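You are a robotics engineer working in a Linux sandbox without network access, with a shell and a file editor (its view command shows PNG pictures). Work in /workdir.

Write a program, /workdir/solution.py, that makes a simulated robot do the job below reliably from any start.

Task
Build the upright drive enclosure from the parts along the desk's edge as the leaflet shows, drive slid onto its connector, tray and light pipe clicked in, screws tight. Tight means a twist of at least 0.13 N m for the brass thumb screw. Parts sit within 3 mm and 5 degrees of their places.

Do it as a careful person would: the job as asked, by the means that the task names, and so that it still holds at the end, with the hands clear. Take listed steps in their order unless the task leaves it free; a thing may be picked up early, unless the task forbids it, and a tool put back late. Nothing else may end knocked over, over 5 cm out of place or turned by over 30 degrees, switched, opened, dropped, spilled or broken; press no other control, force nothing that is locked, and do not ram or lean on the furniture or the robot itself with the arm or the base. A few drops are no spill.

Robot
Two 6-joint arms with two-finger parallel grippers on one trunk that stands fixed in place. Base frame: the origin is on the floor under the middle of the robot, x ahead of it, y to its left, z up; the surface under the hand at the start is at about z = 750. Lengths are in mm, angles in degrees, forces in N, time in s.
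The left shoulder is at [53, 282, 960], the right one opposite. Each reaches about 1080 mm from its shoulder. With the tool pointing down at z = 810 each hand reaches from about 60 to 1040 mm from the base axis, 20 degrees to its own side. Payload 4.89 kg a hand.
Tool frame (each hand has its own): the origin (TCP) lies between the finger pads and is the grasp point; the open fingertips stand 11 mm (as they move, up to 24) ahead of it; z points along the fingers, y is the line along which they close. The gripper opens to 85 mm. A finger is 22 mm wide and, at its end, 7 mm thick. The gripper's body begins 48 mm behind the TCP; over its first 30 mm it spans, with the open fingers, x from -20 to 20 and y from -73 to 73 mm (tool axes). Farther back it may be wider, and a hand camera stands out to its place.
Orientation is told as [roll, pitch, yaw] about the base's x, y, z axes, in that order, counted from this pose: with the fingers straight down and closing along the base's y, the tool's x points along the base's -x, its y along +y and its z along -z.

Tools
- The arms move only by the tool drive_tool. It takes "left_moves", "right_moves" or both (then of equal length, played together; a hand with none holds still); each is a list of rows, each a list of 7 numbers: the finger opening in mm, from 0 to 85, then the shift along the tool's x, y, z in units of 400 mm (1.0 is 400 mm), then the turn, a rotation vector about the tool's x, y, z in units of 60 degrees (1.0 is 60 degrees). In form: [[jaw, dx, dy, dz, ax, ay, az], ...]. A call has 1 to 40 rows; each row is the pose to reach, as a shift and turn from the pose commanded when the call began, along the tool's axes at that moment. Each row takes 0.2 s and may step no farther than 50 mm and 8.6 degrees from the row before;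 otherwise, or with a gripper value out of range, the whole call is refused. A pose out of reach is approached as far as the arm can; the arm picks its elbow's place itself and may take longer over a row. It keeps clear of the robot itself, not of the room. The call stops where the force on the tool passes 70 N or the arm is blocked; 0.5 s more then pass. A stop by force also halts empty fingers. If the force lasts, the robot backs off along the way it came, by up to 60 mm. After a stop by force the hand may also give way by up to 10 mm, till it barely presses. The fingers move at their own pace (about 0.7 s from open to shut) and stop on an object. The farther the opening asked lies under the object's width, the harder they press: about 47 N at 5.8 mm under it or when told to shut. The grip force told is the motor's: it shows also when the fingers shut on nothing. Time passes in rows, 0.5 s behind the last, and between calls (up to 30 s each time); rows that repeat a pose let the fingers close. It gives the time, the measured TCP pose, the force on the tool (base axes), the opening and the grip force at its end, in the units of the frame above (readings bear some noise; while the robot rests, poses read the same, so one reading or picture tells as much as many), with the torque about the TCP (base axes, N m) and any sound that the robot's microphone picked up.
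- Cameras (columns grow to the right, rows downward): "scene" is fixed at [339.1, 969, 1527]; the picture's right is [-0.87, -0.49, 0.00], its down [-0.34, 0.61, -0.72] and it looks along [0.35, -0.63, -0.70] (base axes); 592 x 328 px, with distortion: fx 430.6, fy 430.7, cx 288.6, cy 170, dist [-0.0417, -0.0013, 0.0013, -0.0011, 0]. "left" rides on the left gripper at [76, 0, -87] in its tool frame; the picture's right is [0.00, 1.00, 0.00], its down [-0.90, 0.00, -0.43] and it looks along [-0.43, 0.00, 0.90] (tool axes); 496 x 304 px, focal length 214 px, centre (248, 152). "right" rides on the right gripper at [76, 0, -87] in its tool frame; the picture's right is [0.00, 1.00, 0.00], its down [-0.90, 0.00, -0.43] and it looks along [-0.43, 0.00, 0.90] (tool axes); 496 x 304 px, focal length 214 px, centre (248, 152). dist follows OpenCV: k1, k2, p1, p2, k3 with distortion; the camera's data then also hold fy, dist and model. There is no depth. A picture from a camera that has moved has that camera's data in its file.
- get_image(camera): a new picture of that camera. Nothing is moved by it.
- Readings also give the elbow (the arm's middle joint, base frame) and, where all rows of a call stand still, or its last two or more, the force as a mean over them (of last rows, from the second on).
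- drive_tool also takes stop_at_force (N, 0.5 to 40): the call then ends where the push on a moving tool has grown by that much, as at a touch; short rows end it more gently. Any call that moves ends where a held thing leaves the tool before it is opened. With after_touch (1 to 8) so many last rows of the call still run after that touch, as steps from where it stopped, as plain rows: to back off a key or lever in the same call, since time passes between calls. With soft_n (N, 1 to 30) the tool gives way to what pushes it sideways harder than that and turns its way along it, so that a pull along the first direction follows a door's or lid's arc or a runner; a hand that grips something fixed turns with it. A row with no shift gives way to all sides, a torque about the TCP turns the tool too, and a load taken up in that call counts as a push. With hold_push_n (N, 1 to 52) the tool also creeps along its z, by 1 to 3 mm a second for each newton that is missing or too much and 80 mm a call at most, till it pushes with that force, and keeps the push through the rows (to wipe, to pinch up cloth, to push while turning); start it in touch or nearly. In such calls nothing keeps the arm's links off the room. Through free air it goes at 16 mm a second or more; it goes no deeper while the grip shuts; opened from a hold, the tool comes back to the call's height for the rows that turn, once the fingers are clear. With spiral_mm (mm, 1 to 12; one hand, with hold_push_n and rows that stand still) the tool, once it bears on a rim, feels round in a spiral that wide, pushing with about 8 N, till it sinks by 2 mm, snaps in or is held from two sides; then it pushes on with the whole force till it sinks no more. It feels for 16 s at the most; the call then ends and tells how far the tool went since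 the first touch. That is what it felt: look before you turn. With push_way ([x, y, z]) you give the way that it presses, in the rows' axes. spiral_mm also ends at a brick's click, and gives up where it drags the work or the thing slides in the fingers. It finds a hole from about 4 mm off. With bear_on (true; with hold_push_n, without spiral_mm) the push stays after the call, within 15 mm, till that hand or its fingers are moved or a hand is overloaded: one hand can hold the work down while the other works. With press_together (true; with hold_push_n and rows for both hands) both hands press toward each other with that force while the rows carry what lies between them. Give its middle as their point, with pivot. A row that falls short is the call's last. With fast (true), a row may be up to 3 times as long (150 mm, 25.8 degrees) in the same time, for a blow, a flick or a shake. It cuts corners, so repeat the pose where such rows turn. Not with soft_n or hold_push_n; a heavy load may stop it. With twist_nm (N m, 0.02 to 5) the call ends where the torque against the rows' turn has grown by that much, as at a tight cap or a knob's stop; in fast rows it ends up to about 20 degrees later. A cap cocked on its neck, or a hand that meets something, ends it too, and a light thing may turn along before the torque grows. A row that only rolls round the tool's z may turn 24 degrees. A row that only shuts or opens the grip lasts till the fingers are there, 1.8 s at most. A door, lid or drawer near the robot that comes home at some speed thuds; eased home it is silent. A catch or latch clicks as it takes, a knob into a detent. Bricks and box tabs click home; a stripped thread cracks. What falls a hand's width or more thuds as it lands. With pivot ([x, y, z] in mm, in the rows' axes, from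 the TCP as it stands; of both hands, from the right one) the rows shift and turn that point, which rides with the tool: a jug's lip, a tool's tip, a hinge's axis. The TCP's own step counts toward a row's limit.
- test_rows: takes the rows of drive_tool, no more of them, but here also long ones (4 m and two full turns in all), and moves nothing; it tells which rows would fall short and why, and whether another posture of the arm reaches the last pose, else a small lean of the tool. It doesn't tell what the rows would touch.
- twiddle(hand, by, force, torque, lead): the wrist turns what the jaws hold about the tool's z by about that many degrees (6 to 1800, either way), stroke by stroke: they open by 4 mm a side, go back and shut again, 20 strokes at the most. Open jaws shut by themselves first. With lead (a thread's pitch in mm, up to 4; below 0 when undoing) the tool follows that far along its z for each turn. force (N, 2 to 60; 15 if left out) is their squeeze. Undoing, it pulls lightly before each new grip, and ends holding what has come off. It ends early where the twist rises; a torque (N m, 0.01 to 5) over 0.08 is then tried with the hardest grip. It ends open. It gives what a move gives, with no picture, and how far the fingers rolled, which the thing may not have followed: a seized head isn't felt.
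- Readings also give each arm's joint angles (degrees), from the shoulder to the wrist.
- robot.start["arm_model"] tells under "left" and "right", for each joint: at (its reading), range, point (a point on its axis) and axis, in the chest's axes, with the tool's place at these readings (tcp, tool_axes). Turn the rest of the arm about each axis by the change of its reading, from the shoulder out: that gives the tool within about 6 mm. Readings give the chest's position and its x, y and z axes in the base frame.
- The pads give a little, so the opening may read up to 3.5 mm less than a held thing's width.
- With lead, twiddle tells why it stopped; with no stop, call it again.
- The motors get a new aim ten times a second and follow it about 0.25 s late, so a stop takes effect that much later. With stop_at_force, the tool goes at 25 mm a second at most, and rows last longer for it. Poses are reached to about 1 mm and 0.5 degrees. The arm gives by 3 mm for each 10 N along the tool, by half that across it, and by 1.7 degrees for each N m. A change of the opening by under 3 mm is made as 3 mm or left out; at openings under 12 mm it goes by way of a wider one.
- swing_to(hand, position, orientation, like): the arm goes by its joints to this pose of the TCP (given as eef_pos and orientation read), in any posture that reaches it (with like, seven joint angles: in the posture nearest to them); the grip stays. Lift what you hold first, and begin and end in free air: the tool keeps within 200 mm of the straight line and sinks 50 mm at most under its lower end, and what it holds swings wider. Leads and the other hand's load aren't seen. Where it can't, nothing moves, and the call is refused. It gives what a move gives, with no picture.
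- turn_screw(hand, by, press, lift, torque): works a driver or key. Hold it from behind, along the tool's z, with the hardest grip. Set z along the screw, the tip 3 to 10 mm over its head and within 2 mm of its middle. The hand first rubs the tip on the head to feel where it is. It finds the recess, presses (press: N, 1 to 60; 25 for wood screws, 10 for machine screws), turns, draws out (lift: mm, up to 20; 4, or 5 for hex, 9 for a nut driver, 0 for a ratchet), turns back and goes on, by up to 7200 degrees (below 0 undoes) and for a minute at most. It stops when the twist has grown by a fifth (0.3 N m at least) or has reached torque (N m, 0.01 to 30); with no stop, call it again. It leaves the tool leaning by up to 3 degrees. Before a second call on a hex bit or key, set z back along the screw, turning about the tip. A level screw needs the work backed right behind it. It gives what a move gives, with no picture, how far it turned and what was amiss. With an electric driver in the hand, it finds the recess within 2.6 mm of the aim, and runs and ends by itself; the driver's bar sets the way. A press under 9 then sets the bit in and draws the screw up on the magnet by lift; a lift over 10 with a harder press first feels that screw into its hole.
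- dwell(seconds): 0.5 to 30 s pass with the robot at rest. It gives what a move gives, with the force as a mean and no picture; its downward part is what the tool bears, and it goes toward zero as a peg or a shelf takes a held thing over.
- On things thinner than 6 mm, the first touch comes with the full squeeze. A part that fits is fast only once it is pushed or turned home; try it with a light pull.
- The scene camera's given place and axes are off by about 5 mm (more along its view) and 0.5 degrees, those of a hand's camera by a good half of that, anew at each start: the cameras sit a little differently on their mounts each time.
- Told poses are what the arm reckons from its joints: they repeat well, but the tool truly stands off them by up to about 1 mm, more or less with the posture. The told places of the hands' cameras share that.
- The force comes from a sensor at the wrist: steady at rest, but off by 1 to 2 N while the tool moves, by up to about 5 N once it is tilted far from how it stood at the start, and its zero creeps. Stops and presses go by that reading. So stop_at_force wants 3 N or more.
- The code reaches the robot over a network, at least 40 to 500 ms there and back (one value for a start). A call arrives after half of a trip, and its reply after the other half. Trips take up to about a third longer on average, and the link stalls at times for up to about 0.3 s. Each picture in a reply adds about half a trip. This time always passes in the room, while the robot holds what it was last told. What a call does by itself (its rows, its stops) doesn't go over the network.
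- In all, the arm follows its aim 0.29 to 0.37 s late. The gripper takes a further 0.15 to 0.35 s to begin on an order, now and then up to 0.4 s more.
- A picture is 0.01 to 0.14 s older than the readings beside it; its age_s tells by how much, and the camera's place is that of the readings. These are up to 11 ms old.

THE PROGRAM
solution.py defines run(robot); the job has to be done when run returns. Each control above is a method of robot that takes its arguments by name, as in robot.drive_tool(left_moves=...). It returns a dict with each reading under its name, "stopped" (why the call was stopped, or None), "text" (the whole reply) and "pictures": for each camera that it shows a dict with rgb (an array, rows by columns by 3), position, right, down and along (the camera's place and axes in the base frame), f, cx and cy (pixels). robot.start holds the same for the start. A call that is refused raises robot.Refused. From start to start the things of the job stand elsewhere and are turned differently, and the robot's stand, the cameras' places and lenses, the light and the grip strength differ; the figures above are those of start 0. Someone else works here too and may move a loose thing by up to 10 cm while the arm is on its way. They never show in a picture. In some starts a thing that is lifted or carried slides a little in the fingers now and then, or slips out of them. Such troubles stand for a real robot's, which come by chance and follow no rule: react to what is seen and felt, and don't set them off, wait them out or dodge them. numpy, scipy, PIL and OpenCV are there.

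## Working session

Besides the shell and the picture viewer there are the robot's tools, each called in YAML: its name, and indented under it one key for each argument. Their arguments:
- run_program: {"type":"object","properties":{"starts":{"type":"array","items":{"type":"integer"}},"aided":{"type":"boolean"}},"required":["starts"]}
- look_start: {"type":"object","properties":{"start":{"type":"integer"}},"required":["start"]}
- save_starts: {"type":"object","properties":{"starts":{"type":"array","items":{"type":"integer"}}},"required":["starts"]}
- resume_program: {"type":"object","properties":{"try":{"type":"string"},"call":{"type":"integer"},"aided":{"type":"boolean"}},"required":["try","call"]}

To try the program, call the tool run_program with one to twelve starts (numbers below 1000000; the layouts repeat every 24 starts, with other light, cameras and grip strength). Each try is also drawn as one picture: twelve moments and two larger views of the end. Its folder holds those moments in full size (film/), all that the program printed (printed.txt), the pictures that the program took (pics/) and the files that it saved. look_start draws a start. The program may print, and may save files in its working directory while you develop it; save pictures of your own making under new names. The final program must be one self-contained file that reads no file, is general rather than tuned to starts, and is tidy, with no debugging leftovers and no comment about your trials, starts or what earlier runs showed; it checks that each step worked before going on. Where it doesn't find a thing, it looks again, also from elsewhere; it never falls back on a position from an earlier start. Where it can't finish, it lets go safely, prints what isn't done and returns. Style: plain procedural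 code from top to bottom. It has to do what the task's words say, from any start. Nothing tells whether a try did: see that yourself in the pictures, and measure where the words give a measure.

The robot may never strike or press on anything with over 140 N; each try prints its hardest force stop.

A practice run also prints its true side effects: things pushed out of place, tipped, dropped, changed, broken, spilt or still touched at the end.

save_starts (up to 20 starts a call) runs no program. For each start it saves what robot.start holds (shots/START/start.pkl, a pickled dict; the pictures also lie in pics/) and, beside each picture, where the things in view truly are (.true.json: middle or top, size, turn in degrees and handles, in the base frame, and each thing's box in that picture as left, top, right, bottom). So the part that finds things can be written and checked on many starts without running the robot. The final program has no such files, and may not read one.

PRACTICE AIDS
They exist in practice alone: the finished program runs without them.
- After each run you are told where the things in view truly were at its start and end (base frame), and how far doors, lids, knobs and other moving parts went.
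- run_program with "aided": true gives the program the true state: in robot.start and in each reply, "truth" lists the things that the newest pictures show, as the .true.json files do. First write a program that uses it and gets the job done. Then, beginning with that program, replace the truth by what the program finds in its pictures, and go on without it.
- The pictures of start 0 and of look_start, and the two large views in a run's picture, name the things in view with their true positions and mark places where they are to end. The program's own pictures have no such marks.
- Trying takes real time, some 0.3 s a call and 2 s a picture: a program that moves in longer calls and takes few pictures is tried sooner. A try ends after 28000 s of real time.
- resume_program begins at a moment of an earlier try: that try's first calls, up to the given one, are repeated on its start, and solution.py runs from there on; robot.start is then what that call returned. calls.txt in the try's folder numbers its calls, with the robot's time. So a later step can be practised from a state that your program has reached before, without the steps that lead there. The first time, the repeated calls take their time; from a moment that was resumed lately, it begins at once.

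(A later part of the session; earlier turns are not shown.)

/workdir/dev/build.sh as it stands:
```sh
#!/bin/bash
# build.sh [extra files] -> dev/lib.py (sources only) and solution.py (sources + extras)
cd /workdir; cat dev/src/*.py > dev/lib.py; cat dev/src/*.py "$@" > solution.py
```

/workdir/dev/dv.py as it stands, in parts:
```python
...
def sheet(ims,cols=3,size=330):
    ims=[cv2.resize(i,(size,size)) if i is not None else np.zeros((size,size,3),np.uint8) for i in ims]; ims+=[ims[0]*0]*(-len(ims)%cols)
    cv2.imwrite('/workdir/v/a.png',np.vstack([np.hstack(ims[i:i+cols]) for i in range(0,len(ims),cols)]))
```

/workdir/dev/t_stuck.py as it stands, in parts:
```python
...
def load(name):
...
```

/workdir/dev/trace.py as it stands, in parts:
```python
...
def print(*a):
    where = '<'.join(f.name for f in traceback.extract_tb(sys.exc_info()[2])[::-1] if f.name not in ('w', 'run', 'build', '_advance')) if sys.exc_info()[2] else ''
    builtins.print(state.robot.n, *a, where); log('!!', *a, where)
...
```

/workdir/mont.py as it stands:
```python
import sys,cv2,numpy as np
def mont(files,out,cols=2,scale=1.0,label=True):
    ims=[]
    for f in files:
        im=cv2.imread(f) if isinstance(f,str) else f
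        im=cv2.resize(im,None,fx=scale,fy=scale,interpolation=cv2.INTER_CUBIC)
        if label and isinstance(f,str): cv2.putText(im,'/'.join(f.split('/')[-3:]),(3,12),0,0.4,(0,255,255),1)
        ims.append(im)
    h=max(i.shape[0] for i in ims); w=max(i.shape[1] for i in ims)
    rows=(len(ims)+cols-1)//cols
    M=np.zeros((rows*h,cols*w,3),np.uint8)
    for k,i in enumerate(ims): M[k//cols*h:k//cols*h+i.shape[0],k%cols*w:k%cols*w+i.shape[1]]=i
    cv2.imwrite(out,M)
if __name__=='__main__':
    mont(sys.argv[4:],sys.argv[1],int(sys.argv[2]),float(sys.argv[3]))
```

View /workdir/v/a.png

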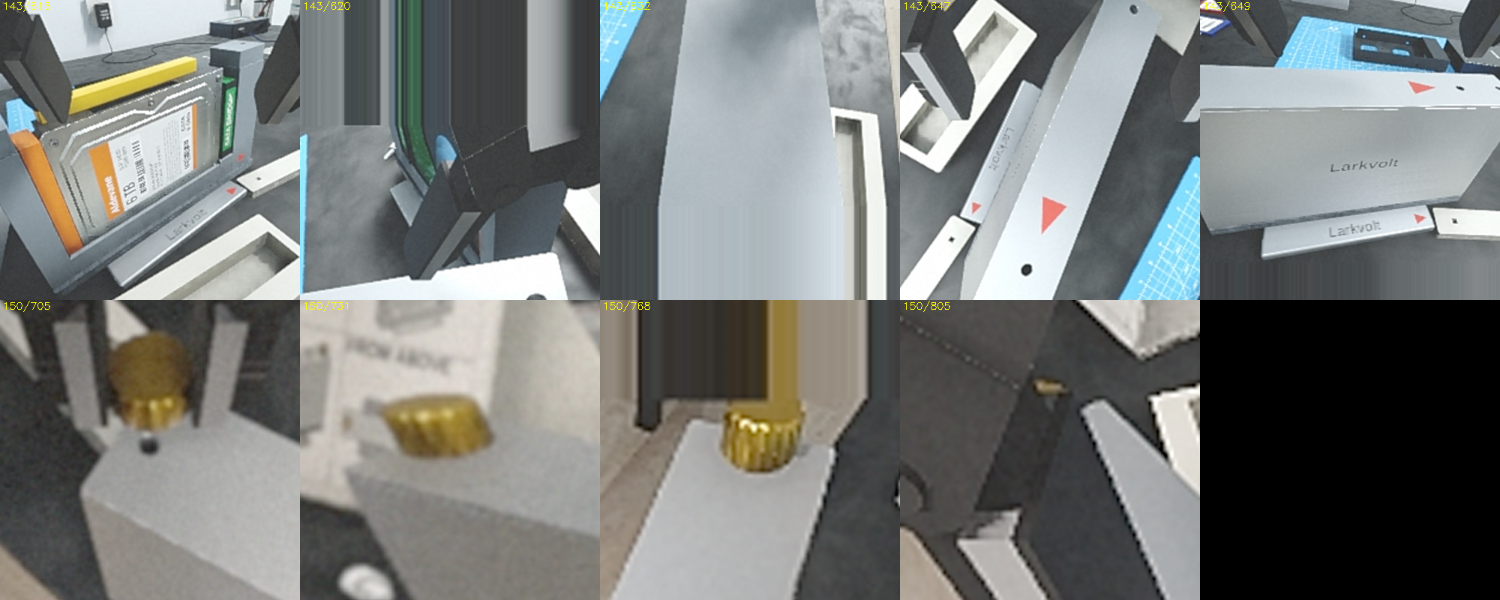

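```bash
cd /workdir; for i in $(seq 56); do pgrep -f t_sim.py >/dev/null || break; sleep 10; done; cat /tmp/simA.txt /tmp/simB.txt | cut -c1-220
```

```text
   The enclosure is built.
0 calls 479 pics 137 147s (730,-2,-80) pad:r24->(856,-272,60) rail:r25->(772,-472,120) tray:r44->(824,-592,180) sleeve:l41->(912,0,-90) screw:r35->(868,-204,0) pipe:l38->(892,-2,-90 lying)
   The enclosure is built.
1 calls 403 pics 121 83s (830,-64,-90) tray:r40->(828,-496,60) sleeve:r36->(880,-368,-90) rail:l16 pipe:r15
   The enclosure is built.
2 calls 427 pics 129 101s (724,56,-90) rail:r25->(788,-404,150) tray:r49->(820,-504,180) sleeve:l38->(904,0,-90) pipe:r34->(859,-106,-120 lying)
/workdir/dev/lib.py:696: UserWarning: Gimbal lock detected. Setting third angle to zero since it is not possible to uniquely determine all angles.
  if reason := note(state.robot.drive_tool(**{side + '_moves': rows}, **options))['stopped']:
   The enclosure is built.
3 calls 475 pics 137 160s (836,84,-100) tray:r38->(828,-380,60) pad:r40->(852,-104,0) sleeve:l39->(852,-192,90) rail:r50->(799,-424,180 lying) screw:r33->(860,-168,0) pipe:r39->(712,14,90 lying)
   The enclosure is built.
4 calls 390 pics 121 118s (788,28,-80) tray:r31->(791,-391,-120 lying) tray:r39->(800,-268,90) rail:l16 pipe:r15
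   The enclosure is built.
12 calls 436 pics 129 135s (814,-32,90) tray:r30->(887,-428,-90 lying) tray:r40->(780,-492,60) sleeve:l46->(828,-284,120) screw:r28->(680,-92,0)
   The enclosure is built.
13 calls 408 pics 125 110s (690,-26,-90) pad:r25->(872,-320,0) rail:r25->(748,-456,0) pipe:r34->(840,-6,-90 lying)
   The enclosure is built.
14 calls 419 pics 125 107s (806,-4,-90) tray:r30->(871,-512,-90 lying) tray:r38->(852,-292,90) pipe:r34->(681,106,60 lying)
   The enclosure is built.
15 calls 426 pics 125 132s (724,4,90) pad:r26->(924,-304,0) pad:r26->(792,-492,0) pipe:l36->(875,106,120 lying)
   The enclosure is built.
16 calls 435 pics 129 168s (734,114,-100) rail:l46->(887,-80,180 lying) tray:r38->(828,-404,60) sleeve:l43->(824,-396,150) screw:r29->(856,-104,0) pipe:r17
```

```bash
cd /workdir; pgrep -af t_sim.py; cat /tmp/simA.txt /tmp/simB.txt | grep -v "is built\|Warning\|if reason" | cut -c1-200; grep -c "is built" /tmp/simA.txt /tmp/simB.txt; diff -r dev/src dev/src050; cmp solution.py dev/solution050.py && echo "solution.py = 050"
```

```text
0 calls 479 pics 137 147s (730,-2,-80) pad:r24->(856,-272,60) rail:r25->(772,-472,120) tray:r44->(824,-592,180) sleeve:l41->(912,0,-90) screw:r35->(868,-204,0) pipe:l38->(892,-2,-90 lying)
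1 calls 403 pics 121 83s (830,-64,-90) tray:r40->(828,-496,60) sleeve:r36->(880,-368,-90) rail:l16 pipe:r15
2 calls 427 pics 129 101s (724,56,-90) rail:r25->(788,-404,150) tray:r49->(820,-504,180) sleeve:l38->(904,0,-90) pipe:r34->(859,-106,-120 lying)
3 calls 475 pics 137 160s (836,84,-100) tray:r38->(828,-380,60) pad:r40->(852,-104,0) sleeve:l39->(852,-192,90) rail:r50->(799,-424,180 lying) screw:r33->(860,-168,0) pipe:r39->(712,14,90 lying)
4 calls 390 pics 121 118s (788,28,-80) tray:r31->(791,-391,-120 lying) tray:r39->(800,-268,90) rail:l16 pipe:r15
5 calls 409 pics 125 129s (842,-98,-70) tray:r33->(895,-480,-90 lying) tray:r42->(868,-400,90) drive:r28->(840,-424,90)
6 calls 433 pics 129 122s (730,-38,-80) screw:r25->(840,-440,0) pipe:l29->(720,286,90 lying) tray:r44->(824,-512,180) sleeve:r40->(824,-524,150)
12 calls 436 pics 129 135s (814,-32,90) tray:r30->(887,-428,-90 lying) tray:r40->(780,-492,60) sleeve:l46->(828,-284,120) screw:r28->(680,-92,0)
13 calls 408 pics 125 110s (690,-26,-90) pad:r25->(872,-320,0) rail:r25->(748,-456,0) pipe:r34->(840,-6,-90 lying)
14 calls 419 pics 125 107s (806,-4,-90) tray:r30->(871,-512,-90 lying) tray:r38->(852,-292,90) pipe:r34->(681,106,60 lying)
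15 calls 426 pics 125 132s (724,4,90) pad:r26->(924,-304,0) pad:r26->(792,-492,0) pipe:l36->(875,106,120 lying)
16 calls 435 pics 129 168s (734,114,-100) rail:l46->(887,-80,180 lying) tray:r38->(828,-404,60) sleeve:l43->(824,-396,150) screw:r29->(856,-104,0) pipe:r17
17 calls 391 pics 121 115s (730,-102,100) pad:r23->(832,-268,0) pad:r25->(816,-336,0)
18 calls 420 pics 121 141s (814,8,-90) screw:r23->(812,-192,0) sleeve:r36->(820,-472,90)
/tmp/simA.txt:7
/tmp/simB.txt:7
diff -r dev/src/60_plan.py dev/src050/60_plan.py
88,90c88,90
<     'rail holder': pinches([(x, 0, 6) for x in (0, 35, -35, 66, -66)], 24, 4, fan(30, 15)),
<     'parts holder': pinches([(x, 0, 12) for x in (0, 30, -30)], 50, 9, fan(30, 15)),
<     'drive holder': pinches([(x, 0, 12) for x in (0, 30, -30)], 60, 9, fan(30, 15)),
---
>     'rail holder': pinches([(0, 0, 6), (35, 0, 6), (66, 0, 6)], 24, 4, fan(30, 15), symmetry=180),
>     'parts holder': pinches([(0, 0, 12), (30, 0, 12)], 50, 9, fan(30, 15), symmetry=180),
>     'drive holder': pinches([(0, 0, 12), (30, 0, 12)], 60, 9, fan(30, 15), symmetry=180),
diff -r dev/src/70_look.py dev/src050/70_look.py
199c199
<     if (kind in TELLTALES or 'holder' in kind) and norm(turn_of(inv(thing.pose) @ pose @ turn(z=180))) < 20:
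---
>     if kind in TELLTALES and norm(turn_of(inv(thing.pose) @ pose @ turn(z=180))) < 20:
solution.py = 050
```

```bash
cd /workdir; for i in $(seq 57); do pgrep -f "dev/t_sim" >/dev/null || break; sleep 10; done; cat /tmp/simA.txt /tmp/simB.txt | grep -v "is built\|Warning\|if reason" | cut -c1-200 | grep -E "^(7|8|9|10|11|19|2[0-3]) |^ "; grep -c "is built" /tmp/simA.txt /tmp/simB.txt
```

```text
7 calls 428 pics 125 142s (852,28,90) rail:r29->(748,-364,0) sleeve:l37->(820,-232,120) pipe:r37->(680,54,90 lying)
8 calls 398 pics 117 109s (866,36,-100) tray:r38->(828,-360,60) rail:l15 pipe:r15
9 calls 419 pics 125 115s (784,76,-120) tray:r31->(787,-391,-120 lying) tray:r39->(800,-200,90) parts holder:r25->(632,-172,-90)
10 calls 450 pics 133 164s (816,28,-70) pad:l24->(684,-60,0) tray:r32->(780,-535,180 lying) tray:r42->(784,-444,-150) screw:r25->(684,0,0) screw:r32->(684,0,0) pipe:r15
19 calls 357 pics 113 119s (764,28,120)
20 calls 421 pics 121 124s (798,36,100) tray:r39->(780,-444,60) pipe:r34->(808,-162,-90 lying)
21 calls 384 pics 121 75s (740,-102,90) tray:r34->(947,-536,-90 lying) tray:r42->(824,-508,180) pipe:r15
22 calls 398 pics 121 94s (810,-4,110) tray:r39->(804,-344,90) pipe:r33->(681,-54,-60 lying)
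23 calls 460 pics 129 105s (862,30,-90) rail:r32->(740,-468,90) pipe:r29->(738,35,-150 lying) sleeve:l49->(812,304,0) screw:r29->(732,-36,0)
/tmp/simA.txt:11
/tmp/simB.txt:12
```

```bash
cd /workdir; for i in $(seq 30); do pgrep -f "dev/t_sim" >/dev/null || break; sleep 5; done; tail -2 /tmp/simA.txt | cut -c1-200; dev/build.sh; python3 dev/lint.py; diff solution.py dev/solution050.py | wc -l; cp solution.py dev/solution051.py; rm -rf dev/src051; cp -r dev/src dev/src051; python3 -c "import ast;ast.parse(open('solution.py').read());print('ok')"
```

```text
   The enclosure is built.
11 calls 419 pics 125 111s (724,100,-90) screw:r25->(844,-300,0) sleeve:l37->(904,-4,90) screw:r36->(896,100,0)
attrs never read set() {None}
long Counter() 2098
12
ok
```

run_program:
  starts: [127,177,144,145,147,148,149,152,154,155,135,137]
  aided: false

```text
start 127: the program ran to its end; ended at 3088 s after 979 calls; force stops 0; side effects: none; picture: runs/051_start127/film.png
truly, at the start (base frame, mm): enclosure stand middle [848.0, 61.0, 758.0], turned 88.0 degrees; damper pad middle [735.0, -85.0, 755.0], turned -108.0 degrees; damper pad middle [799.0, -145.0, 755.0], turned 155.0 degrees; bridge board middle [678.0, -214.0, 802.0], turned 4.0 degrees; locking wedge middle [675.0, -168.0, 806.0], turned -86.0 degrees; drive rail middle [774.0, 53.0, 757.0], turned -88.0 degrees; upright sleeve middle [832.0, 267.0, 810.0], turned -85.0 degrees; upright tray middle [894.0, -206.0, 813.0], turned -93.0 degrees; archive drive middle [726.0, 274.0, 805.0], turned 10.0 degrees; brass thumb screw middle [764.0, -282.0, 761.0], turned -72.0 degrees; brass thumb screw middle [685.0, 126.0, 761.0], turned -19.0 degrees; light pipe middle [806.0, -83.0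, 756.0], turned 177.0 degrees; archive drive holder middle [726.0, 274.0, 761.0], turned -80.0 degrees; enclosure parts holder middle [671.0, -124.0, 760.0], turned -86.0 degrees; enclosure leaflet middle [788.0, 635.0, 883.0], turned -80.0 degrees; rail holder middle [752.0, 40.0, 755.0], turned -90.0 degrees
truly, at the end (base frame, mm): enclosure stand middle [838.0, 24.0, 758.0], turned 103.0 degrees; upright sleeve middle [837.0, 25.0, 829.0], turned 104.0 degrees; upright tray middle [838.0, 24.0, 823.0], turned 104.0 degrees; brass thumb screw middle [862.0, -77.0, 889.0], turned -96.0 degrees; brass thumb screw middle [813.0, 125.0, 889.0], turned -45.0 degrees; light pipe middle [821.0, 91.0, 888.0], turned -151.0 degrees; enclosure leaflet middle [788.0, 635.0, 883.0], turned -80.0 degrees
truly, parts that move: screw box lid turns from 0 (shut) to 150 (open) degrees: -0 at the start, -0 to -0 on the way, -0 at the end; black enclosure power switch turns from -12 (shut) to 12 (open) degrees: -12 at the start, -12 to -12 on the way, -12 at the end
Setback: the tray does not go in.
Setback: something has slipped from the right hand.
The enclosure is built.

start 177: the program ran to its end; ended at 2373 s after 751 calls; force stops 0; side effects: none; picture: runs/051_start177/film.png
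truly, at the start (base frame, mm): enclosure stand middle [828.0, 35.0, 758.0], turned 11.0 degrees; damper pad middle [591.0, 221.0, 755.0], turned 172.0 degrees; damper pad middle [618.0, 42.0, 755.0], turned 90.0 degrees; damper pad middle [617.0, 95.0, 755.0], turned 52.0 degrees; bridge board middle [662.0, -276.0, 802.0], turned 0.0 degrees; locking wedge middle [662.0, -230.0, 806.0], turned -90.0 degrees; drive rail middle [677.0, 39.0, 763.0], turned -81.0 degrees; upright sleeve middle [837.0, 238.0, 812.0], turned 34.0 degrees; upright tray middle [784.0, -151.0, 769.0], turned 102.0 degrees; archive drive middle [670.0, 233.0, 805.0], turned -11.0 degrees; brass thumb screw middle [604.0, -116.0, 761.0], turned -22.0 degrees; brass thumb screw middle [709.0, -356.0, 761.0], turned -62.0 degrees; light pipe middle [705.0, -182.0, 756.0], turned 109.0 degrees; enclosure parts holder middle [662.0, -185.0, 760.0], turned -90.0 degrees; archive drive holder middle [670.0, 233.0, 761.0], turned -101.0 degrees; rail holder middle [677.0, 39.0, 755.0], turned -81.0 degrees
truly, at the end (base frame, mm): enclosure stand middle [786.0, 78.0, 758.0], turned 61.0 degrees; bridge board middle [819.0, 138.0, 816.0], turned 151.0 degrees; upright sleeve middle [786.0, 78.0, 829.0], turned 61.0 degrees; upright tray middle [786.0, 78.0, 823.0], turned 61.0 degrees; brass thumb screw middle [836.0, 169.0, 889.0], turned -30.0 degrees; brass thumb screw middle [736.0, -13.0, 889.0], turned -84.0 degrees; enclosure leaflet middle [752.0, 615.0, 883.0], turned -86.0 degrees
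truly, parts that move: screw box lid turns from 0 (shut) to 150 (open) degrees: -0 at the start, -0 to -0 on the way, -0 at the end; black enclosure power switch turns from -12 (shut) to 12 (open) degrees: -12 at the start, -12 to -12 on the way, -12 at the end
The enclosure is built.

start 144: the program ran to its end; ended at 3168 s after 869 calls; force stops 0; side effects: none; picture: runs/051_start144/film.png
truly, at the start (base frame, mm): enclosure stand middle [886.0, -18.0, 758.0], turned -81.0 degrees; damper pad middle [820.0, 158.0, 755.0], turned -102.0 degrees; damper pad middle [732.0, -89.0, 755.0], turned 161.0 degrees; bridge board middle [762.0, -326.0, 802.0], turned 0.0 degrees; locking wedge middle [762.0, -280.0, 806.0], turned -90.0 degrees; drive rail middle [753.0, 44.0, 757.0], turned -108.0 degrees; upright sleeve middle [884.0, 200.0, 810.0], turned -89.0 degrees; upright tray middle [890.0, -300.0, 769.0], turned -92.0 degrees; archive drive middle [734.0, 217.0, 805.0], turned -9.0 degrees; brass thumb screw middle [844.0, -152.0, 761.0], turned 127.0 degrees; brass thumb screw middle [720.0, -171.0, 760.0], turned 81.0 degrees; light pipe middle [704.0, -266.0, 756.0], turned 146.0 degrees; archive drive holder middle [734.0, 217.0, 761.0], turned -99.0 degrees; enclosure parts holder middle [762.0, -235.0, 760.0], turned -90.0 degrees; enclosure leaflet middle [861.0, 580.0, 883.0], turned -89.0 degrees
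truly, at the end (base frame, mm): enclosure stand middle [738.0, -9.0, 758.0], turned -84.0 degrees; upright sleeve middle [738.0, -9.0, 829.0], turned -84.0 degrees; upright tray middle [738.0, -9.0, 823.0], turned -84.0 degrees; brass thumb screw middle [728.0, 94.0, 889.0], turned 123.0 degrees; brass thumb screw middle [748.0, -113.0, 889.0], turned -57.0 degrees; light pipe middle [745.0, -77.0, 887.0], turned -137.0 degrees
truly, parts that move: screw box lid turns from 0 (shut) to 150 (open) degrees: -0 at the start, -0 to -0 on the way, -0 at the end
Setback: the rail is not squarely between the jaws.
The enclosure is built.

start 145: the program ran to its end; ended at 2220 s after 704 calls; force stops 0; side effects: none; picture: runs/051_start145/film.png
truly, at the start (base frame, mm): enclosure stand middle [911.0, -6.0, 758.0], turned -18.0 degrees; damper pad middle [902.0, -177.0, 755.0], turned 46.0 degrees; damper pad middle [706.0, 49.0, 755.0], turned 38.0 degrees; bridge board middle [756.0, -322.0, 802.0], turned 0.0 degrees; locking wedge middle [755.0, -276.0, 806.0], turned -90.0 degrees; drive rail middle [760.0, 7.0, 763.0], turned -90.0 degrees; upright sleeve middle [881.0, 201.0, 810.0], turned -92.0 degrees; upright tray middle [898.0, -373.0, 769.0], turned -109.0 degrees; archive drive middle [788.0, 188.0, 805.0], turned 7.0 degrees; brass thumb screw middle [696.0, -127.0, 761.0], turned 37.0 degrees; brass thumb screw middle [711.0, -72.0, 761.0], turned 80.0 degrees; light pipe middle [774.0, -374.0, 756.0], turned -95.0 degrees; enclosure parts holder middle [755.0, -231.0, 760.0], turned -90.0 degrees; archive drive holder middle [788.0, 188.0, 761.0], turned -83.0 degrees; rail holder middle [761.0, 7.0, 755.0], turned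 -90.0 degrees
truly, at the end (base frame, mm): enclosure stand middle [840.0, -90.0, 758.0], turned -88.0 degrees; upright sleeve middle [840.0, -89.0, 829.0], turned -88.0 degrees; upright tray middle [840.0, -90.0, 823.0], turned -88.0 degrees; brass thumb screw middle [843.0, -193.0, 889.0], turned 31.0 degrees; brass thumb screw middle [838.0, 14.0, 889.0], turned 72.0 degrees; light pipe middle [842.0, -157.0, 887.0], turned 179.0 degrees
truly, parts that move: screw box lid turns from 0 (shut) to 150 (open) degrees: -0 at the start, -0 to -0 on the way, -0 at the end
The enclosure is built.

start 147: the program ran to its end; ended at 2704 s after 797 calls; force stops 0; side effects: none; picture: runs/051_start147/film.png
truly, at the start (base frame, mm): enclosure stand middle [911.0, 119.0, 758.0], turned 6.0 degrees; damper pad middle [940.0, 210.0, 755.0], turned 56.0 degrees; damper pad middle [940.0, 2.0, 755.0], turned 158.0 degrees; damper pad middle [888.0, -45.0, 755.0], turned 150.0 degrees; bridge board middle [754.0, -236.0, 802.0], turned -1.0 degrees; locking wedge middle [755.0, -190.0, 806.0], turned -92.0 degrees; drive rail middle [728.0, 143.0, 756.0], turned 87.0 degrees; upright sleeve middle [884.0, 331.0, 810.0], turned -90.0 degrees; upright tray middle [906.0, -262.0, 769.0], turned -97.0 degrees; archive drive middle [780.0, 318.0, 805.0], turned -4.0 degrees; brass thumb screw middle [777.0, 0.0, 761.0], turned -92.0 degrees; brass thumb screw middle [716.0, 8.0, 761.0], turned -155.0 degrees; light pipe middle [929.0, -103.0, 756.0], turned -85.0 degrees; archive drive holder middle [780.0, 318.0, 761.0], turned -94.0 degrees; enclosure parts holder middle [757.0, -145.0, 760.0], turned -92.0 degrees; rail holder middle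 [764.0, 123.0, 755.0], turned -106.0 degrees
truly, at the end (base frame, mm): enclosure stand middle [836.0, 82.0, 758.0], turned -100.0 degrees; upright sleeve middle [835.0, 82.0, 829.0], turned -100.0 degrees; upright tray middle [836.0, 82.0, 823.0], turned -100.0 degrees; brass thumb screw middle [819.0, -20.0, 889.0], turned -93.0 degrees; brass thumb screw middle [853.0, 185.0, 889.0], turned -146.0 degrees; light pipe middle [824.0, 15.0, 887.0], turned 155.0 degrees
truly, parts that move: screw box lid turns from 0 (shut) to 150 (open) degrees: -0 at the start, -0 to -0 on the way, -0 at the end
The enclosure is built.

start 148: the program ran to its end; ended at 3086 s after 924 calls; force stops 0; side effects: none; picture: runs/051_start148/film.png
truly, at the start (base frame, mm): enclosure stand middle [845.0, 48.0, 760.0], turned -14.0 degrees; damper pad middle [640.0, 108.0, 755.0], turned 113.0 degrees; damper pad middle [594.0, -61.0, 755.0], turned 51.0 degrees; damper pad middle [826.0, 153.0, 755.0], turned 120.0 degrees; bridge board middle [662.0, -276.0, 802.0], turned 0.0 degrees; locking wedge middle [662.0, -230.0, 806.0], turned -90.0 degrees; drive rail middle [708.0, 69.0, 763.0], turned -75.0 degrees; upright sleeve middle [848.0, 268.0, 812.0], turned 19.0 degrees; upright tray middle [818.0, -210.0, 769.0], turned 27.0 degrees; archive drive middle [648.0, 287.0, 805.0], turned 12.0 degrees; brass thumb screw middle [608.0, -192.0, 761.0], turned -140.0 degrees; brass thumb screw middle [703.0, -368.0, 761.0], turned 151.0 degrees; light pipe middle [739.0, -51.0, 756.0], turned -44.0 degrees; archive drive holder middle [648.0, 287.0, 761.0], turned -78.0 degrees; enclosure parts holder middle [662.0, -185.0, 760.0], turned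 -90.0 degrees; rail holder middle [709.0, 69.0, 755.0], turned -75.0 degrees
truly, at the end (base frame, mm): enclosure stand middle [806.0, 6.0, 758.0], turned 103.0 degrees; upright sleeve middle [806.0, 5.0, 829.0], turned 103.0 degrees; upright tray middle [806.0, 6.0, 823.0], turned 103.0 degrees; brass thumb screw middle [829.0, -96.0, 889.0], turned -173.0 degrees; brass thumb screw middle [783.0, 107.0, 889.0], turned 48.0 degrees; light pipe middle [792.0, 71.0, 887.0], turned -167.0 degrees; enclosure leaflet middle [749.0, 619.0, 883.0], turned -85.0 degrees; archive drive holder middle [648.0, 287.0, 761.0], turned -78.0 degrees
truly, parts that move: screw box lid turns from 0 (shut) to 150 (open) degrees: -0 at the start, -0 to -0 on the way, -0 at the end; black enclosure power switch turns from -12 (shut) to 12 (open) degrees: -12 at the start, -12 to -12 on the way, -12 at the end
Setback: something has slipped from the right hand.
Setback: something has slipped from the right hand.
The enclosure is built.

start 149: the program ran to its end; ended at 2495 s after 723 calls; force stops 0; side effects: none; picture: runs/051_start149/film.png
truly, at the start (base frame, mm): enclosure stand middle [858.0, -96.0, 758.0], turned -92.0 degrees; damper pad middle [766.0, -205.0, 755.0], turned -143.0 degrees; damper pad middle [690.0, -139.0, 755.0], turned -62.0 degrees; damper pad middle [774.0, 52.0, 755.0], turned -131.0 degrees; bridge board middle [704.0, -421.0, 802.0], turned 5.0 degrees; locking wedge middle [700.0, -376.0, 806.0], turned -85.0 degrees; drive rail middle [754.0, -65.0, 763.0], turned -95.0 degrees; upright sleeve middle [841.0, 126.0, 810.0], turned -82.0 degrees; upright tray middle [838.0, -450.0, 769.0], turned 95.0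 degrees; archive drive middle [682.0, 59.0, 805.0], turned -5.0 degrees; brass thumb screw middle [696.0, -524.0, 761.0], turned 6.0 degrees; brass thumb screw middle [796.0, -262.0, 761.0], turned 150.0 degrees; light pipe middle [734.0, -525.0, 756.0], turned 23.0 degrees; archive drive holder middle [682.0, 59.0, 761.0], turned -95.0 degrees; enclosure parts holder middle [696.0, -331.0, 760.0], turned -85.0 degrees; rail holder middle [755.0, -65.0, 755.0], turned -95.0 degrees
truly, at the end (base frame, mm): enclosure stand middle [839.0, -132.0, 758.0], turned -69.0 degrees; upright sleeve middle [838.0, -131.0, 829.0], turned -69.0 degrees; upright tray middle [839.0, -132.0, 823.0], turned -69.0 degrees; brass thumb screw middle [801.0, -35.0, 889.0], turned -17.0 degrees; brass thumb screw middle [876.0, -229.0, 889.0], turned 84.0 degrees; light pipe middle [862.0, -195.0, 887.0], turned -157.0 degrees; enclosure leaflet middle [772.0, 496.0, 883.0], turned -80.0 degrees; enclosure parts holder middle [696.0, -331.0, 760.0], turned -85.0 degrees
truly, parts that move: screw box lid turns from 0 (shut) to 150 (open) degrees: -0 at the start, -0 to -0 on the way, -0 at the end
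The enclosure is built.

start 152: the program ran to its end; ended at 2376 s after 689 calls; force stops 0; side effects: none; picture: runs/051_start152/film.png
truly, at the start (base frame, mm): enclosure stand middle [905.0, 180.0, 758.0], turned 124.0 degrees; damper pad middle [736.0, 75.0, 755.0], turned 145.0 degrees; damper pad middle [946.0, 28.0, 755.0], turned -3.0 degrees; damper pad middle [710.0, -327.0, 755.0], turned -103.0 degrees; bridge board middle [730.0, -190.0, 802.0], turned -3.0 degrees; locking wedge middle [732.0, -145.0, 806.0], turned -93.0 degrees; drive rail middle [799.0, 89.0, 763.0], turned -91.0 degrees; upright sleeve middle [947.0, 364.0, 812.0], turned -36.0 degrees; upright tray middle [856.0, -239.0, 769.0], turned -94.0 degrees; archive drive middle [739.0, 292.0, 805.0], turned -13.0 degrees; brass thumb screw middle [700.0, 169.0, 761.0], turned -38.0 degrees; brass thumb screw middle [749.0, 127.0, 761.0], turned -134.0 degrees; light pipe middle [801.0, -87.0, 756.0], turned 70.0 degrees; archive drive holder middle [739.0, 292.0, 761.0], turned -103.0 degrees; enclosure parts holder middle [734.0, -100.0, 760.0], turned -93.0 degrees; enclosure leaflet middle [839.0, 685.0, 883.0], turned -80.0 degrees
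truly, at the end (base frame, mm): enclosure stand middle [873.0, -7.0, 758.0], turned -97.0 degrees; upright sleeve middle [872.0, -7.0, 829.0], turned -97.0 degrees; upright tray middle [873.0, -7.0, 823.0], turned -97.0 degrees; brass thumb screw middle [885.0, 97.0, 889.0], turned -59.0 degrees; brass thumb screw middle [860.0, -110.0, 889.0], turned 177.0 degrees; light pipe middle [865.0, -75.0, 887.0], turned 173.0 degrees
truly, parts that move: screw box lid turns from 0 (shut) to 150 (open) degrees: -0 at the start, -0 to -0 on the way, -0 at the end; black enclosure power switch turns from -12 (shut) to 12 (open) degrees: -12 at the start, -12 to -12 on the way, -12 at the end
The enclosure is built.

start 154: the program ran to its end; ended at 2828 s after 797 calls; force stops 0; side effects: none; picture: runs/051_start154/film.png
truly, at the start (base frame, mm): enclosure stand middle [872.0, -4.0, 759.0], turned 39.0 degrees; damper pad middle [861.0, -123.0, 755.0], turned 128.0 degrees; damper pad middle [679.0, 15.0, 755.0], turned 128.0 degrees; damper pad middle [845.0, 137.0, 755.0], turned -15.0 degrees; bridge board middle [746.0, -347.0, 802.0], turned -1.0 degrees; locking wedge middle [747.0, -301.0, 806.0], turned -91.0 degrees; drive rail middle [671.0, -211.0, 757.0], turned 99.0 degrees; upright sleeve middle [892.0, 226.0, 812.0], turned 15.0 degrees; upright tray middle [869.0, -278.0, 769.0], turned 92.0 degrees; archive drive middle [685.0, 150.0, 805.0], turned -10.0 degrees; brass thumb screw middle [745.0, 35.0, 761.0], turned 144.0 degrees; brass thumb screw middle [874.0, -127.0, 771.0], turned 20.0 degrees; light pipe middle [660.0, -341.0, 756.0], turned 14.0 degrees; archive drive holder middle [685.0, 150.0, 761.0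], turned -100.0 degrees; enclosure parts holder middle [748.0, -256.0, 760.0], turned -91.0 degrees; rail holder middle [752.0, -60.0, 755.0], turned -90.0 degrees
truly, at the end (base frame, mm): enclosure stand middle [820.0, 26.0, 758.0], turned -69.0 degrees; upright sleeve middle [820.0, 27.0, 829.0], turned -69.0 degrees; upright tray middle [820.0, 26.0, 823.0], turned -69.0 degrees; brass thumb screw middle [858.0, -70.0, 889.0], turned 93.0 degrees; brass thumb screw middle [782.0, 123.0, 889.0], turned -3.0 degrees; enclosure leaflet middle [807.0, 515.0, 883.0], turned -87.0 degrees
truly, parts that move: screw box lid turns from 0 (shut) to 150 (open) degrees: -0 at the start, -0 to -0 on the way, -0 at the end; black enclosure power switch turns from -12 (shut) to 12 (open) degrees: -12 at the start, -12 to -12 on the way, -12 at the end
The enclosure is built.

start 155: the program ran to its end; ended at 2327 s after 727 calls; force stops 0; side effects: none; picture: runs/051_start155/film.png
truly, at the start (base frame, mm): enclosure stand middle [933.0, 109.0, 760.0], turned -47.0 degrees; damper pad middle [857.0, -163.0, 755.0], turned 111.0 degrees; damper pad middle [941.0, 251.0, 755.0], turned -135.0 degrees; damper pad middle [811.0, -23.0, 755.0], turned 98.0 degrees; bridge board middle [740.0, -259.0, 802.0], turned -8.0 degrees; locking wedge middle [746.0, -213.0, 806.0], turned -98.0 degrees; drive rail middle [802.0, 68.0, 763.0], turned -72.0 degrees; upright sleeve middle [875.0, 319.0, 810.0], turned -90.0 degrees; upright tray middle [934.0, -124.0, 813.0], turned -103.0 degrees; archive drive middle [733.0, 326.0, 805.0], turned 4.0 degrees; brass thumb screw middle [760.0, -26.0, 761.0], turned 39.0 degrees; brass thumb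 screw middle [747.0, 103.0, 761.0], turned 171.0 degrees; light pipe middle [796.0, 258.0, 756.0], turned -111.0 degrees; enclosure parts holder middle [752.0, -169.0, 760.0], turned -98.0 degrees; archive drive holder middle [733.0, 326.0, 761.0], turned -86.0 degrees; enclosure leaflet middle [826.0, 685.0, 883.0], turned -80.0 degrees
truly, at the end (base frame, mm): enclosure stand middle [719.0, 103.0, 758.0], turned -90.0 degrees; upright sleeve middle [719.0, 103.0, 829.0], turned -90.0 degrees; upright tray middle [719.0, 103.0, 823.0], turned -90.0 degrees; brass thumb screw middle [719.0, 207.0, 889.0], turned -32.0 degrees; brass thumb screw middle [720.0, -1.0, 889.0], turned -174.0 degrees; light pipe middle [720.0, 35.0, 888.0], turned 140.0 degrees
truly, parts that move: black enclosure power switch turns from -12 (shut) to 12 (open) degrees: -12 at the start, -12 to -12 on the way, -12 at the end
The enclosure is built.

start 135: the program ran to its end; ended at 3306 s after 913 calls; force stops 0; side effects: none; picture: runs/051_start135/film.png
truly, at the start (base frame, mm): enclosure stand middle [916.0, -25.0, 758.0], turned 58.0 degrees; damper pad middle [713.0, -33.0, 755.0], turned -79.0 degrees; damper pad middle [732.0, 70.0, 755.0], turned 48.0 degrees; damper pad middle [693.0, -152.0, 755.0], turned -76.0 degrees; bridge board middle [749.0, -327.0, 802.0], turned -1.0 degrees; locking wedge middle [750.0, -281.0, 806.0], turned -92.0 degrees; drive rail middle [707.0, 265.0, 757.0], turned -86.0 degrees; upright sleeve middle [858.0, 191.0, 810.0], turned -88.0 degrees; upright tray middle [844.0, -302.0, 813.0], turned 90.0 degrees; archive drive middle [780.0, 237.0, 805.0], turned 1.0 degrees; brass thumb screw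 middle [728.0, -422.0, 761.0], turned -13.0 degrees; brass thumb screw middle [915.0, -154.0, 761.0], turned -123.0 degrees; enclosure parts holder middle [752.0, -236.0, 760.0], turned -92.0 degrees; rail holder middle [802.0, -10.0, 755.0], turned -90.0 degrees; archive drive holder middle [780.0, 237.0, 761.0], turned -89.0 degrees; enclosure leaflet middle [837.0, 581.0, 883.0], turned -83.0 degrees
truly, at the end (base frame, mm): enclosure stand middle [724.0, 5.0, 758.0], turned 89.0 degrees; upright sleeve middle [723.0, 4.0, 829.0], turned 90.0 degrees; upright tray middle [724.0, 5.0, 823.0], turned 89.0 degrees; brass thumb screw middle [722.0, -99.0, 889.0], turned 5.0 degrees; brass thumb screw middle [725.0, 109.0, 889.0], turned -95.0 degrees; light pipe middle [724.0, 72.0, 887.0], turned 163.0 degrees
truly, parts that move: screw box lid turns from 0 (shut) to 150 (open) degrees: -0 at the start, -0 to -0 on the way, -0 at the end
Setback: something has slipped from the right hand.
Setback: something has slipped from the left hand.
The enclosure is built.

start 137: the program ran to its end; ended at 2300 s after 693 calls; force stops 0; side effects: none; picture: runs/051_start137/film.png
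truly, at the start (base frame, mm): enclosure stand middle [930.0, -67.0, 760.0], turned -4.0 degrees; damper pad middle [715.0, -44.0, 755.0], turned 75.0 degrees; damper pad middle [688.0, -121.0, 755.0], turned -48.0 degrees; damper pad middle [852.0, -181.0, 755.0], turned 176.0 degrees; bridge board middle [741.0, -427.0, 802.0], turned 4.0 degrees; locking wedge middle [738.0, -382.0, 806.0], turned -86.0 degrees; drive rail middle [825.0, 18.0, 757.0], turned -2.0 degrees; upright sleeve middle [918.0, 147.0, 812.0], turned -161.0 degrees; upright tray middle [883.0, -389.0, 813.0], turned 58.0 degrees; archive drive middle [742.0, 135.0, 805.0], turned 9.0 degrees; brass thumb screw middle [926.0, -249.0, 761.0], turned -54.0 degrees; brass thumb screw middle [926.0, -186.0, 761.0], turned -85.0 degrees; light pipe middle [758.0, -530.0, 756.0], turned -73.0 degrees; enclosure parts holder middle [735.0, -337.0, 760.0], turned -86.0 degrees; archive drive holder middle [742.0, 135.0, 761.0], turned -81.0 degrees; rail holder middle [802.0, -110.0, 755.0], turned -90.0 degrees
truly, at the end (base frame, mm): enclosure stand middle [736.0, -110.0, 758.0], turned 97.0 degrees; upright sleeve middle [735.0, -111.0, 829.0], turned 97.0 degrees; upright tray middle [736.0, -110.0, 823.0], turned 97.0 degrees; brass thumb screw middle [748.0, -213.0, 889.0], turned -54.0 degrees; brass thumb screw middle [723.0, -7.0, 889.0], turned -56.0 degrees; light pipe middle [727.0, -44.0, 887.0], turned -175.0 degrees; enclosure leaflet middle [827.0, 464.0, 883.0], turned -81.0 degrees; enclosure parts holder middle [735.0, -337.0, 760.0], turned -86.0 degrees
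truly, parts that move: black enclosure power switch turns from -12 (shut) to 12 (open) degrees: -12 at the start, -12 to -12 on the way, -12 at the end
The enclosure is built.
```

```bash
cd /workdir
(dev/py dev/verify4.py 051 127:838,24,104 177:786,78,61 144:738,-9,-84 145:840,-90,-88 147:836,82,-100 148:806,6,103 > /tmp/ver051a.txt 2>&1 &)
dev/py dev/verify4.py 051 149:839,-132,-69 152:873,-7,-97 154:820,26,-69 155:719,103,-90 135:724,5,89 137:736,-110,97 > /tmp/ver051b.txt 2>&1; for i in $(seq 20); do pgrep -f "dev/verify4" >/dev/null || break; sleep 5; done; cat /tmp/ver051a.txt /tmp/ver051b.txt
```

```text
127 pad0 0.1/0d(0.85) pad1 0.3/0d(0.84) pad2 0.4/0d(0.86) board 1.3/1d(0.59) drive 2.1/2d(0.61) wedge 0.6/1d(0.72) rail 0.6/0d(0.87) sleeve 0.5/0d(0.87) screw0 1.3/0d(0.73) screw1 0.7/0d(0.55) pipe 0.6/0d(0.54)
177 pad0 0.8/1d(0.66) pad1 0.6/0d(0.82) pad2 0.6/0d(0.85) board 0.5/0d(0.62) drive 2.0/1d(0.63) wedge 0.6/1d(0.77) rail 0.4/1d(0.91) sleeve 0.3/0d(0.85) screw0 unseen screw1 0.5/1d(0.56) pipe 0.3/0d(0.66)
144 pad0 3.3/0d(0.85) pad1 3.7/1d(0.85) pad2 3.7/1d(0.85) board 0.4/0d(0.70) drive 3.2/3d(0.65) wedge 0.0/0d(0.51) rail 0.5/1d(0.91) sleeve 0.4/0d(0.79) screw0 0.3/1d(0.50) screw1 0.1/0d(0.74) pipe 0.1/0d(0.62)
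145 pad0 0.4/0d(0.84) pad1 0.2/0d(0.79) pad2 0.1/1d(0.80) board 1.1/0d(0.72) drive 2.2/1d(0.64) wedge 2.0/1d(0.78) rail 1.1/2d(0.90) sleeve 0.4/1d(0.77) screw0 0.3/1d(0.60) screw1 0.3/0d(0.84) pipe 0.2/0d(0.60)
147 pad0 0.2/1d(0.84) pad1 0.4/0d(0.87) pad2 0.5/0d(0.79) board 0.5/1d(0.72) drive 1.3/1d(0.75) wedge 0.5/0d(0.79) rail 0.7/2d(0.88) sleeve 0.1/0d(0.83) screw0 0.8/1d(0.64) screw1 0.9/0d(0.71) pipe 0.3/0d(0.59)
148 pad0 2.9/1d(0.89) pad1 1.9/1d(0.86) pad2 0.4/1d(0.85) board 1.3/2d(0.68) drive 1.1/1d(0.58) wedge 1.5/0d(0.78) rail 1.8/3d(0.87) sleeve 0.5/0d(0.82) screw0 unseen screw1 0.5/1d(0.63) pipe 0.4/0d(0.56)
149 pad0 0.2/0d(0.82) pad1 0.2/1d(0.83) pad2 0.8/0d(0.85) board 0.5/0d(0.71) drive 1.0/1d(0.71) wedge 0.8/0d(0.82) rail 0.6/1d(0.86) sleeve 0.7/0d(0.81) screw0 1.5/1d(0.41) screw1 0.6/1d(0.76) pipe 0.6/0d(0.55)
152 pad0 3.0/1d(0.56) pad1 4.0/1d(0.74) pad2 1.0/1d(0.74) board 1.0/1d(0.43) drive 4.3/2d(0.27) wedge unseen rail 1.8/4d(0.23) sleeve 0.6/0d(0.86) screw0 0.6/1d(0.67) screw1 0.4/1d(0.61) pipe 0.1/0d(0.68)
154 pad0 0.4/0d(0.84) pad1 0.2/0d(0.84) pad2 0.4/0d(0.85) board 2.7/0d(0.51) drive 1.0/2d(0.54) wedge 0.9/0d(0.80) rail 1.0/1d(0.85) sleeve 0.3/0d(0.84) screw0 0.5/0d(0.47) screw1 0.2/0d(0.70) pipe 2.5/1d(0.50)
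155 pad0 0.2/0d(0.87) pad1 0.1/0d(0.90) pad2 0.4/1d(0.85) board 0.5/0d(0.72) drive 2.0/2d(0.72) wedge 0.4/0d(0.82) rail 0.7/1d(0.91) sleeve 0.4/0d(0.80) screw0 0.2/1d(0.70) screw1 0.4/0d(0.77) pipe 0.6/0d(0.55)
135 pad0 0.5/0d(0.87) pad1 1.2/1d(0.83) pad2 0.6/0d(0.86) board 0.3/0d(0.65) drive 0.3/0d(0.79) wedge 0.4/1d(0.78) rail 0.3/0d(0.92) sleeve 0.4/0d(0.87) screw0 0.1/0d(0.81) screw1 0.4/1d(0.64) pipe 0.2/0d(0.58)
137 pad0 0.1/0d(0.84) pad1 0.6/0d(0.87) pad2 0.5/1d(0.83) board 1.2/1d(0.50) drive 1.2/1d(0.85) wedge 0.3/0d(0.72) rail 1.4/0d(0.89) sleeve 0.8/0d(0.85) screw0 0.8/0d(0.70) screw1 0.5/1d(0.72) pipe 0.6/0d(0.66)
```

```bash
cd /workdir; cat > /tmp/sh3.py <<'E'
from dv import *
I=[pickle.load(open(f'/tmp/ver{s}.pkl','rb')) for s in sys.argv[1:]]
sheet([i[g] for g in range(3) for i in I],len(I),250 if len(I)>4 else 400)
E
dev/py /tmp/sh3.py 144 148 152; cp v/a.png v/b.png; dev/py /tmp/sh3.py 127 177 145 147 149 154; cp v/a.png v/c.png; dev/py /tmp/sh3.py 155 135 137; cp v/a.png v/d.png
```

```text
(no output)
```

View /workdir/v/b.png

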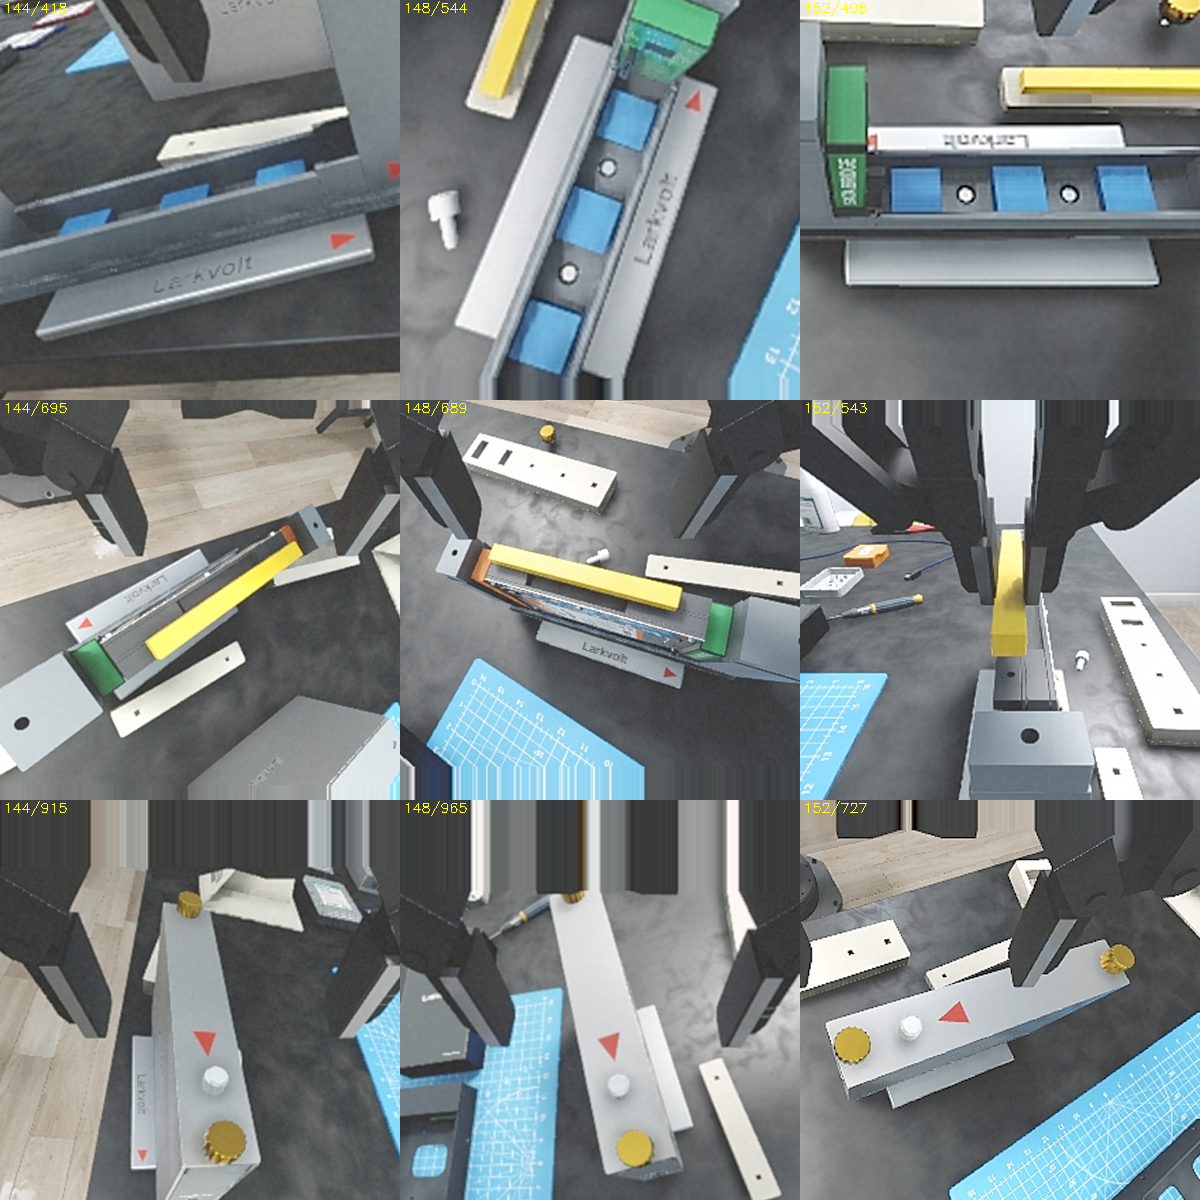

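```bash
cd /workdir; (dev/py dev/verify4.py 051 144:730,-2,-80 148:792,26,100 > /tmp/ver051c.txt 2>&1 &); dev/py dev/verify4.py 051 152:866,36,-100 152:870,14,-99; sleep 5; for i in $(seq 20); do pgrep -f "dev/verify4" >/dev/null || break; sleep 5; done; cat /tmp/ver051c.txt; dev/py dev/verify5.py 051 154:820,26,-69 pipe 780 860
```

```text
152 pad0 4.6/2d(0.36) pad1 1.3/2d(0.47) pad2 3.0/3d(0.48) board 0.4/0d(0.54) drive 0.4/5d(0.49) wedge 1.6/1d(0.35) rail 2.3/7d(0.47) sleeve 1.0/1d(0.62) screw0 1.0/0d(0.08) screw1 2.1/1d(0.17) pipe 0.8/0d(0.12)
152 pad0 6.0/2d(0.72) pad1 1.8/2d(0.78) pad2 0.4/2d(0.79) board 6.0/2d(0.63) drive 4.7/2d(0.36) wedge 4.2/1d(0.41) rail 2.2/5d(0.49) sleeve 0.5/0d(0.86) screw0 0.9/3d(0.65) screw1 0.4/1d(0.61) pipe 0.1/0d(0.69)
144 pad0 0.6/1d(0.83) pad1 0.2/0d(0.85) pad2 0.4/0d(0.85) board 0.1/0d(0.63) drive 3.2/3d(0.65) wedge 0.4/1d(0.63) rail 0.5/1d(0.91) sleeve 0.4/0d(0.79) screw0 0.3/1d(0.50) screw1 0.1/0d(0.74) pipe 0.1/0d(0.62)
148 pad0 0.2/0d(0.86) pad1 1.7/0d(0.79) pad2 0.2/0d(0.79) board 0.2/1d(0.70) drive 1.2/1d(0.81) wedge 0.7/1d(0.71) rail 0.6/1d(0.87) sleeve 0.5/0d(0.82) screw0 unseen screw1 0.5/1d(0.63) pipe 0.4/0d(0.56)
788 0.53 0.08 [-0.16  0.06  0.03 -0.03 -0.07  0.02]
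808 0.57 0.14 [ 1.38 -0.69 -0.21  0.17  0.36 -0.02]
810 0.51 0.05 [-2.43 -1.72 -0.51  0.62 -0.29 -0.05]
829 0.38 0.27 [-0.   -0.46  0.11  0.22  0.1  -0.  ]
842 0.70 0.50 [-2.2   1.2  -0.1  -0.39 -0.37 -0.  ]
844 0.56 0.49 [-0.58  0.55  0.25 -0.24 -0.08  0.01]
```

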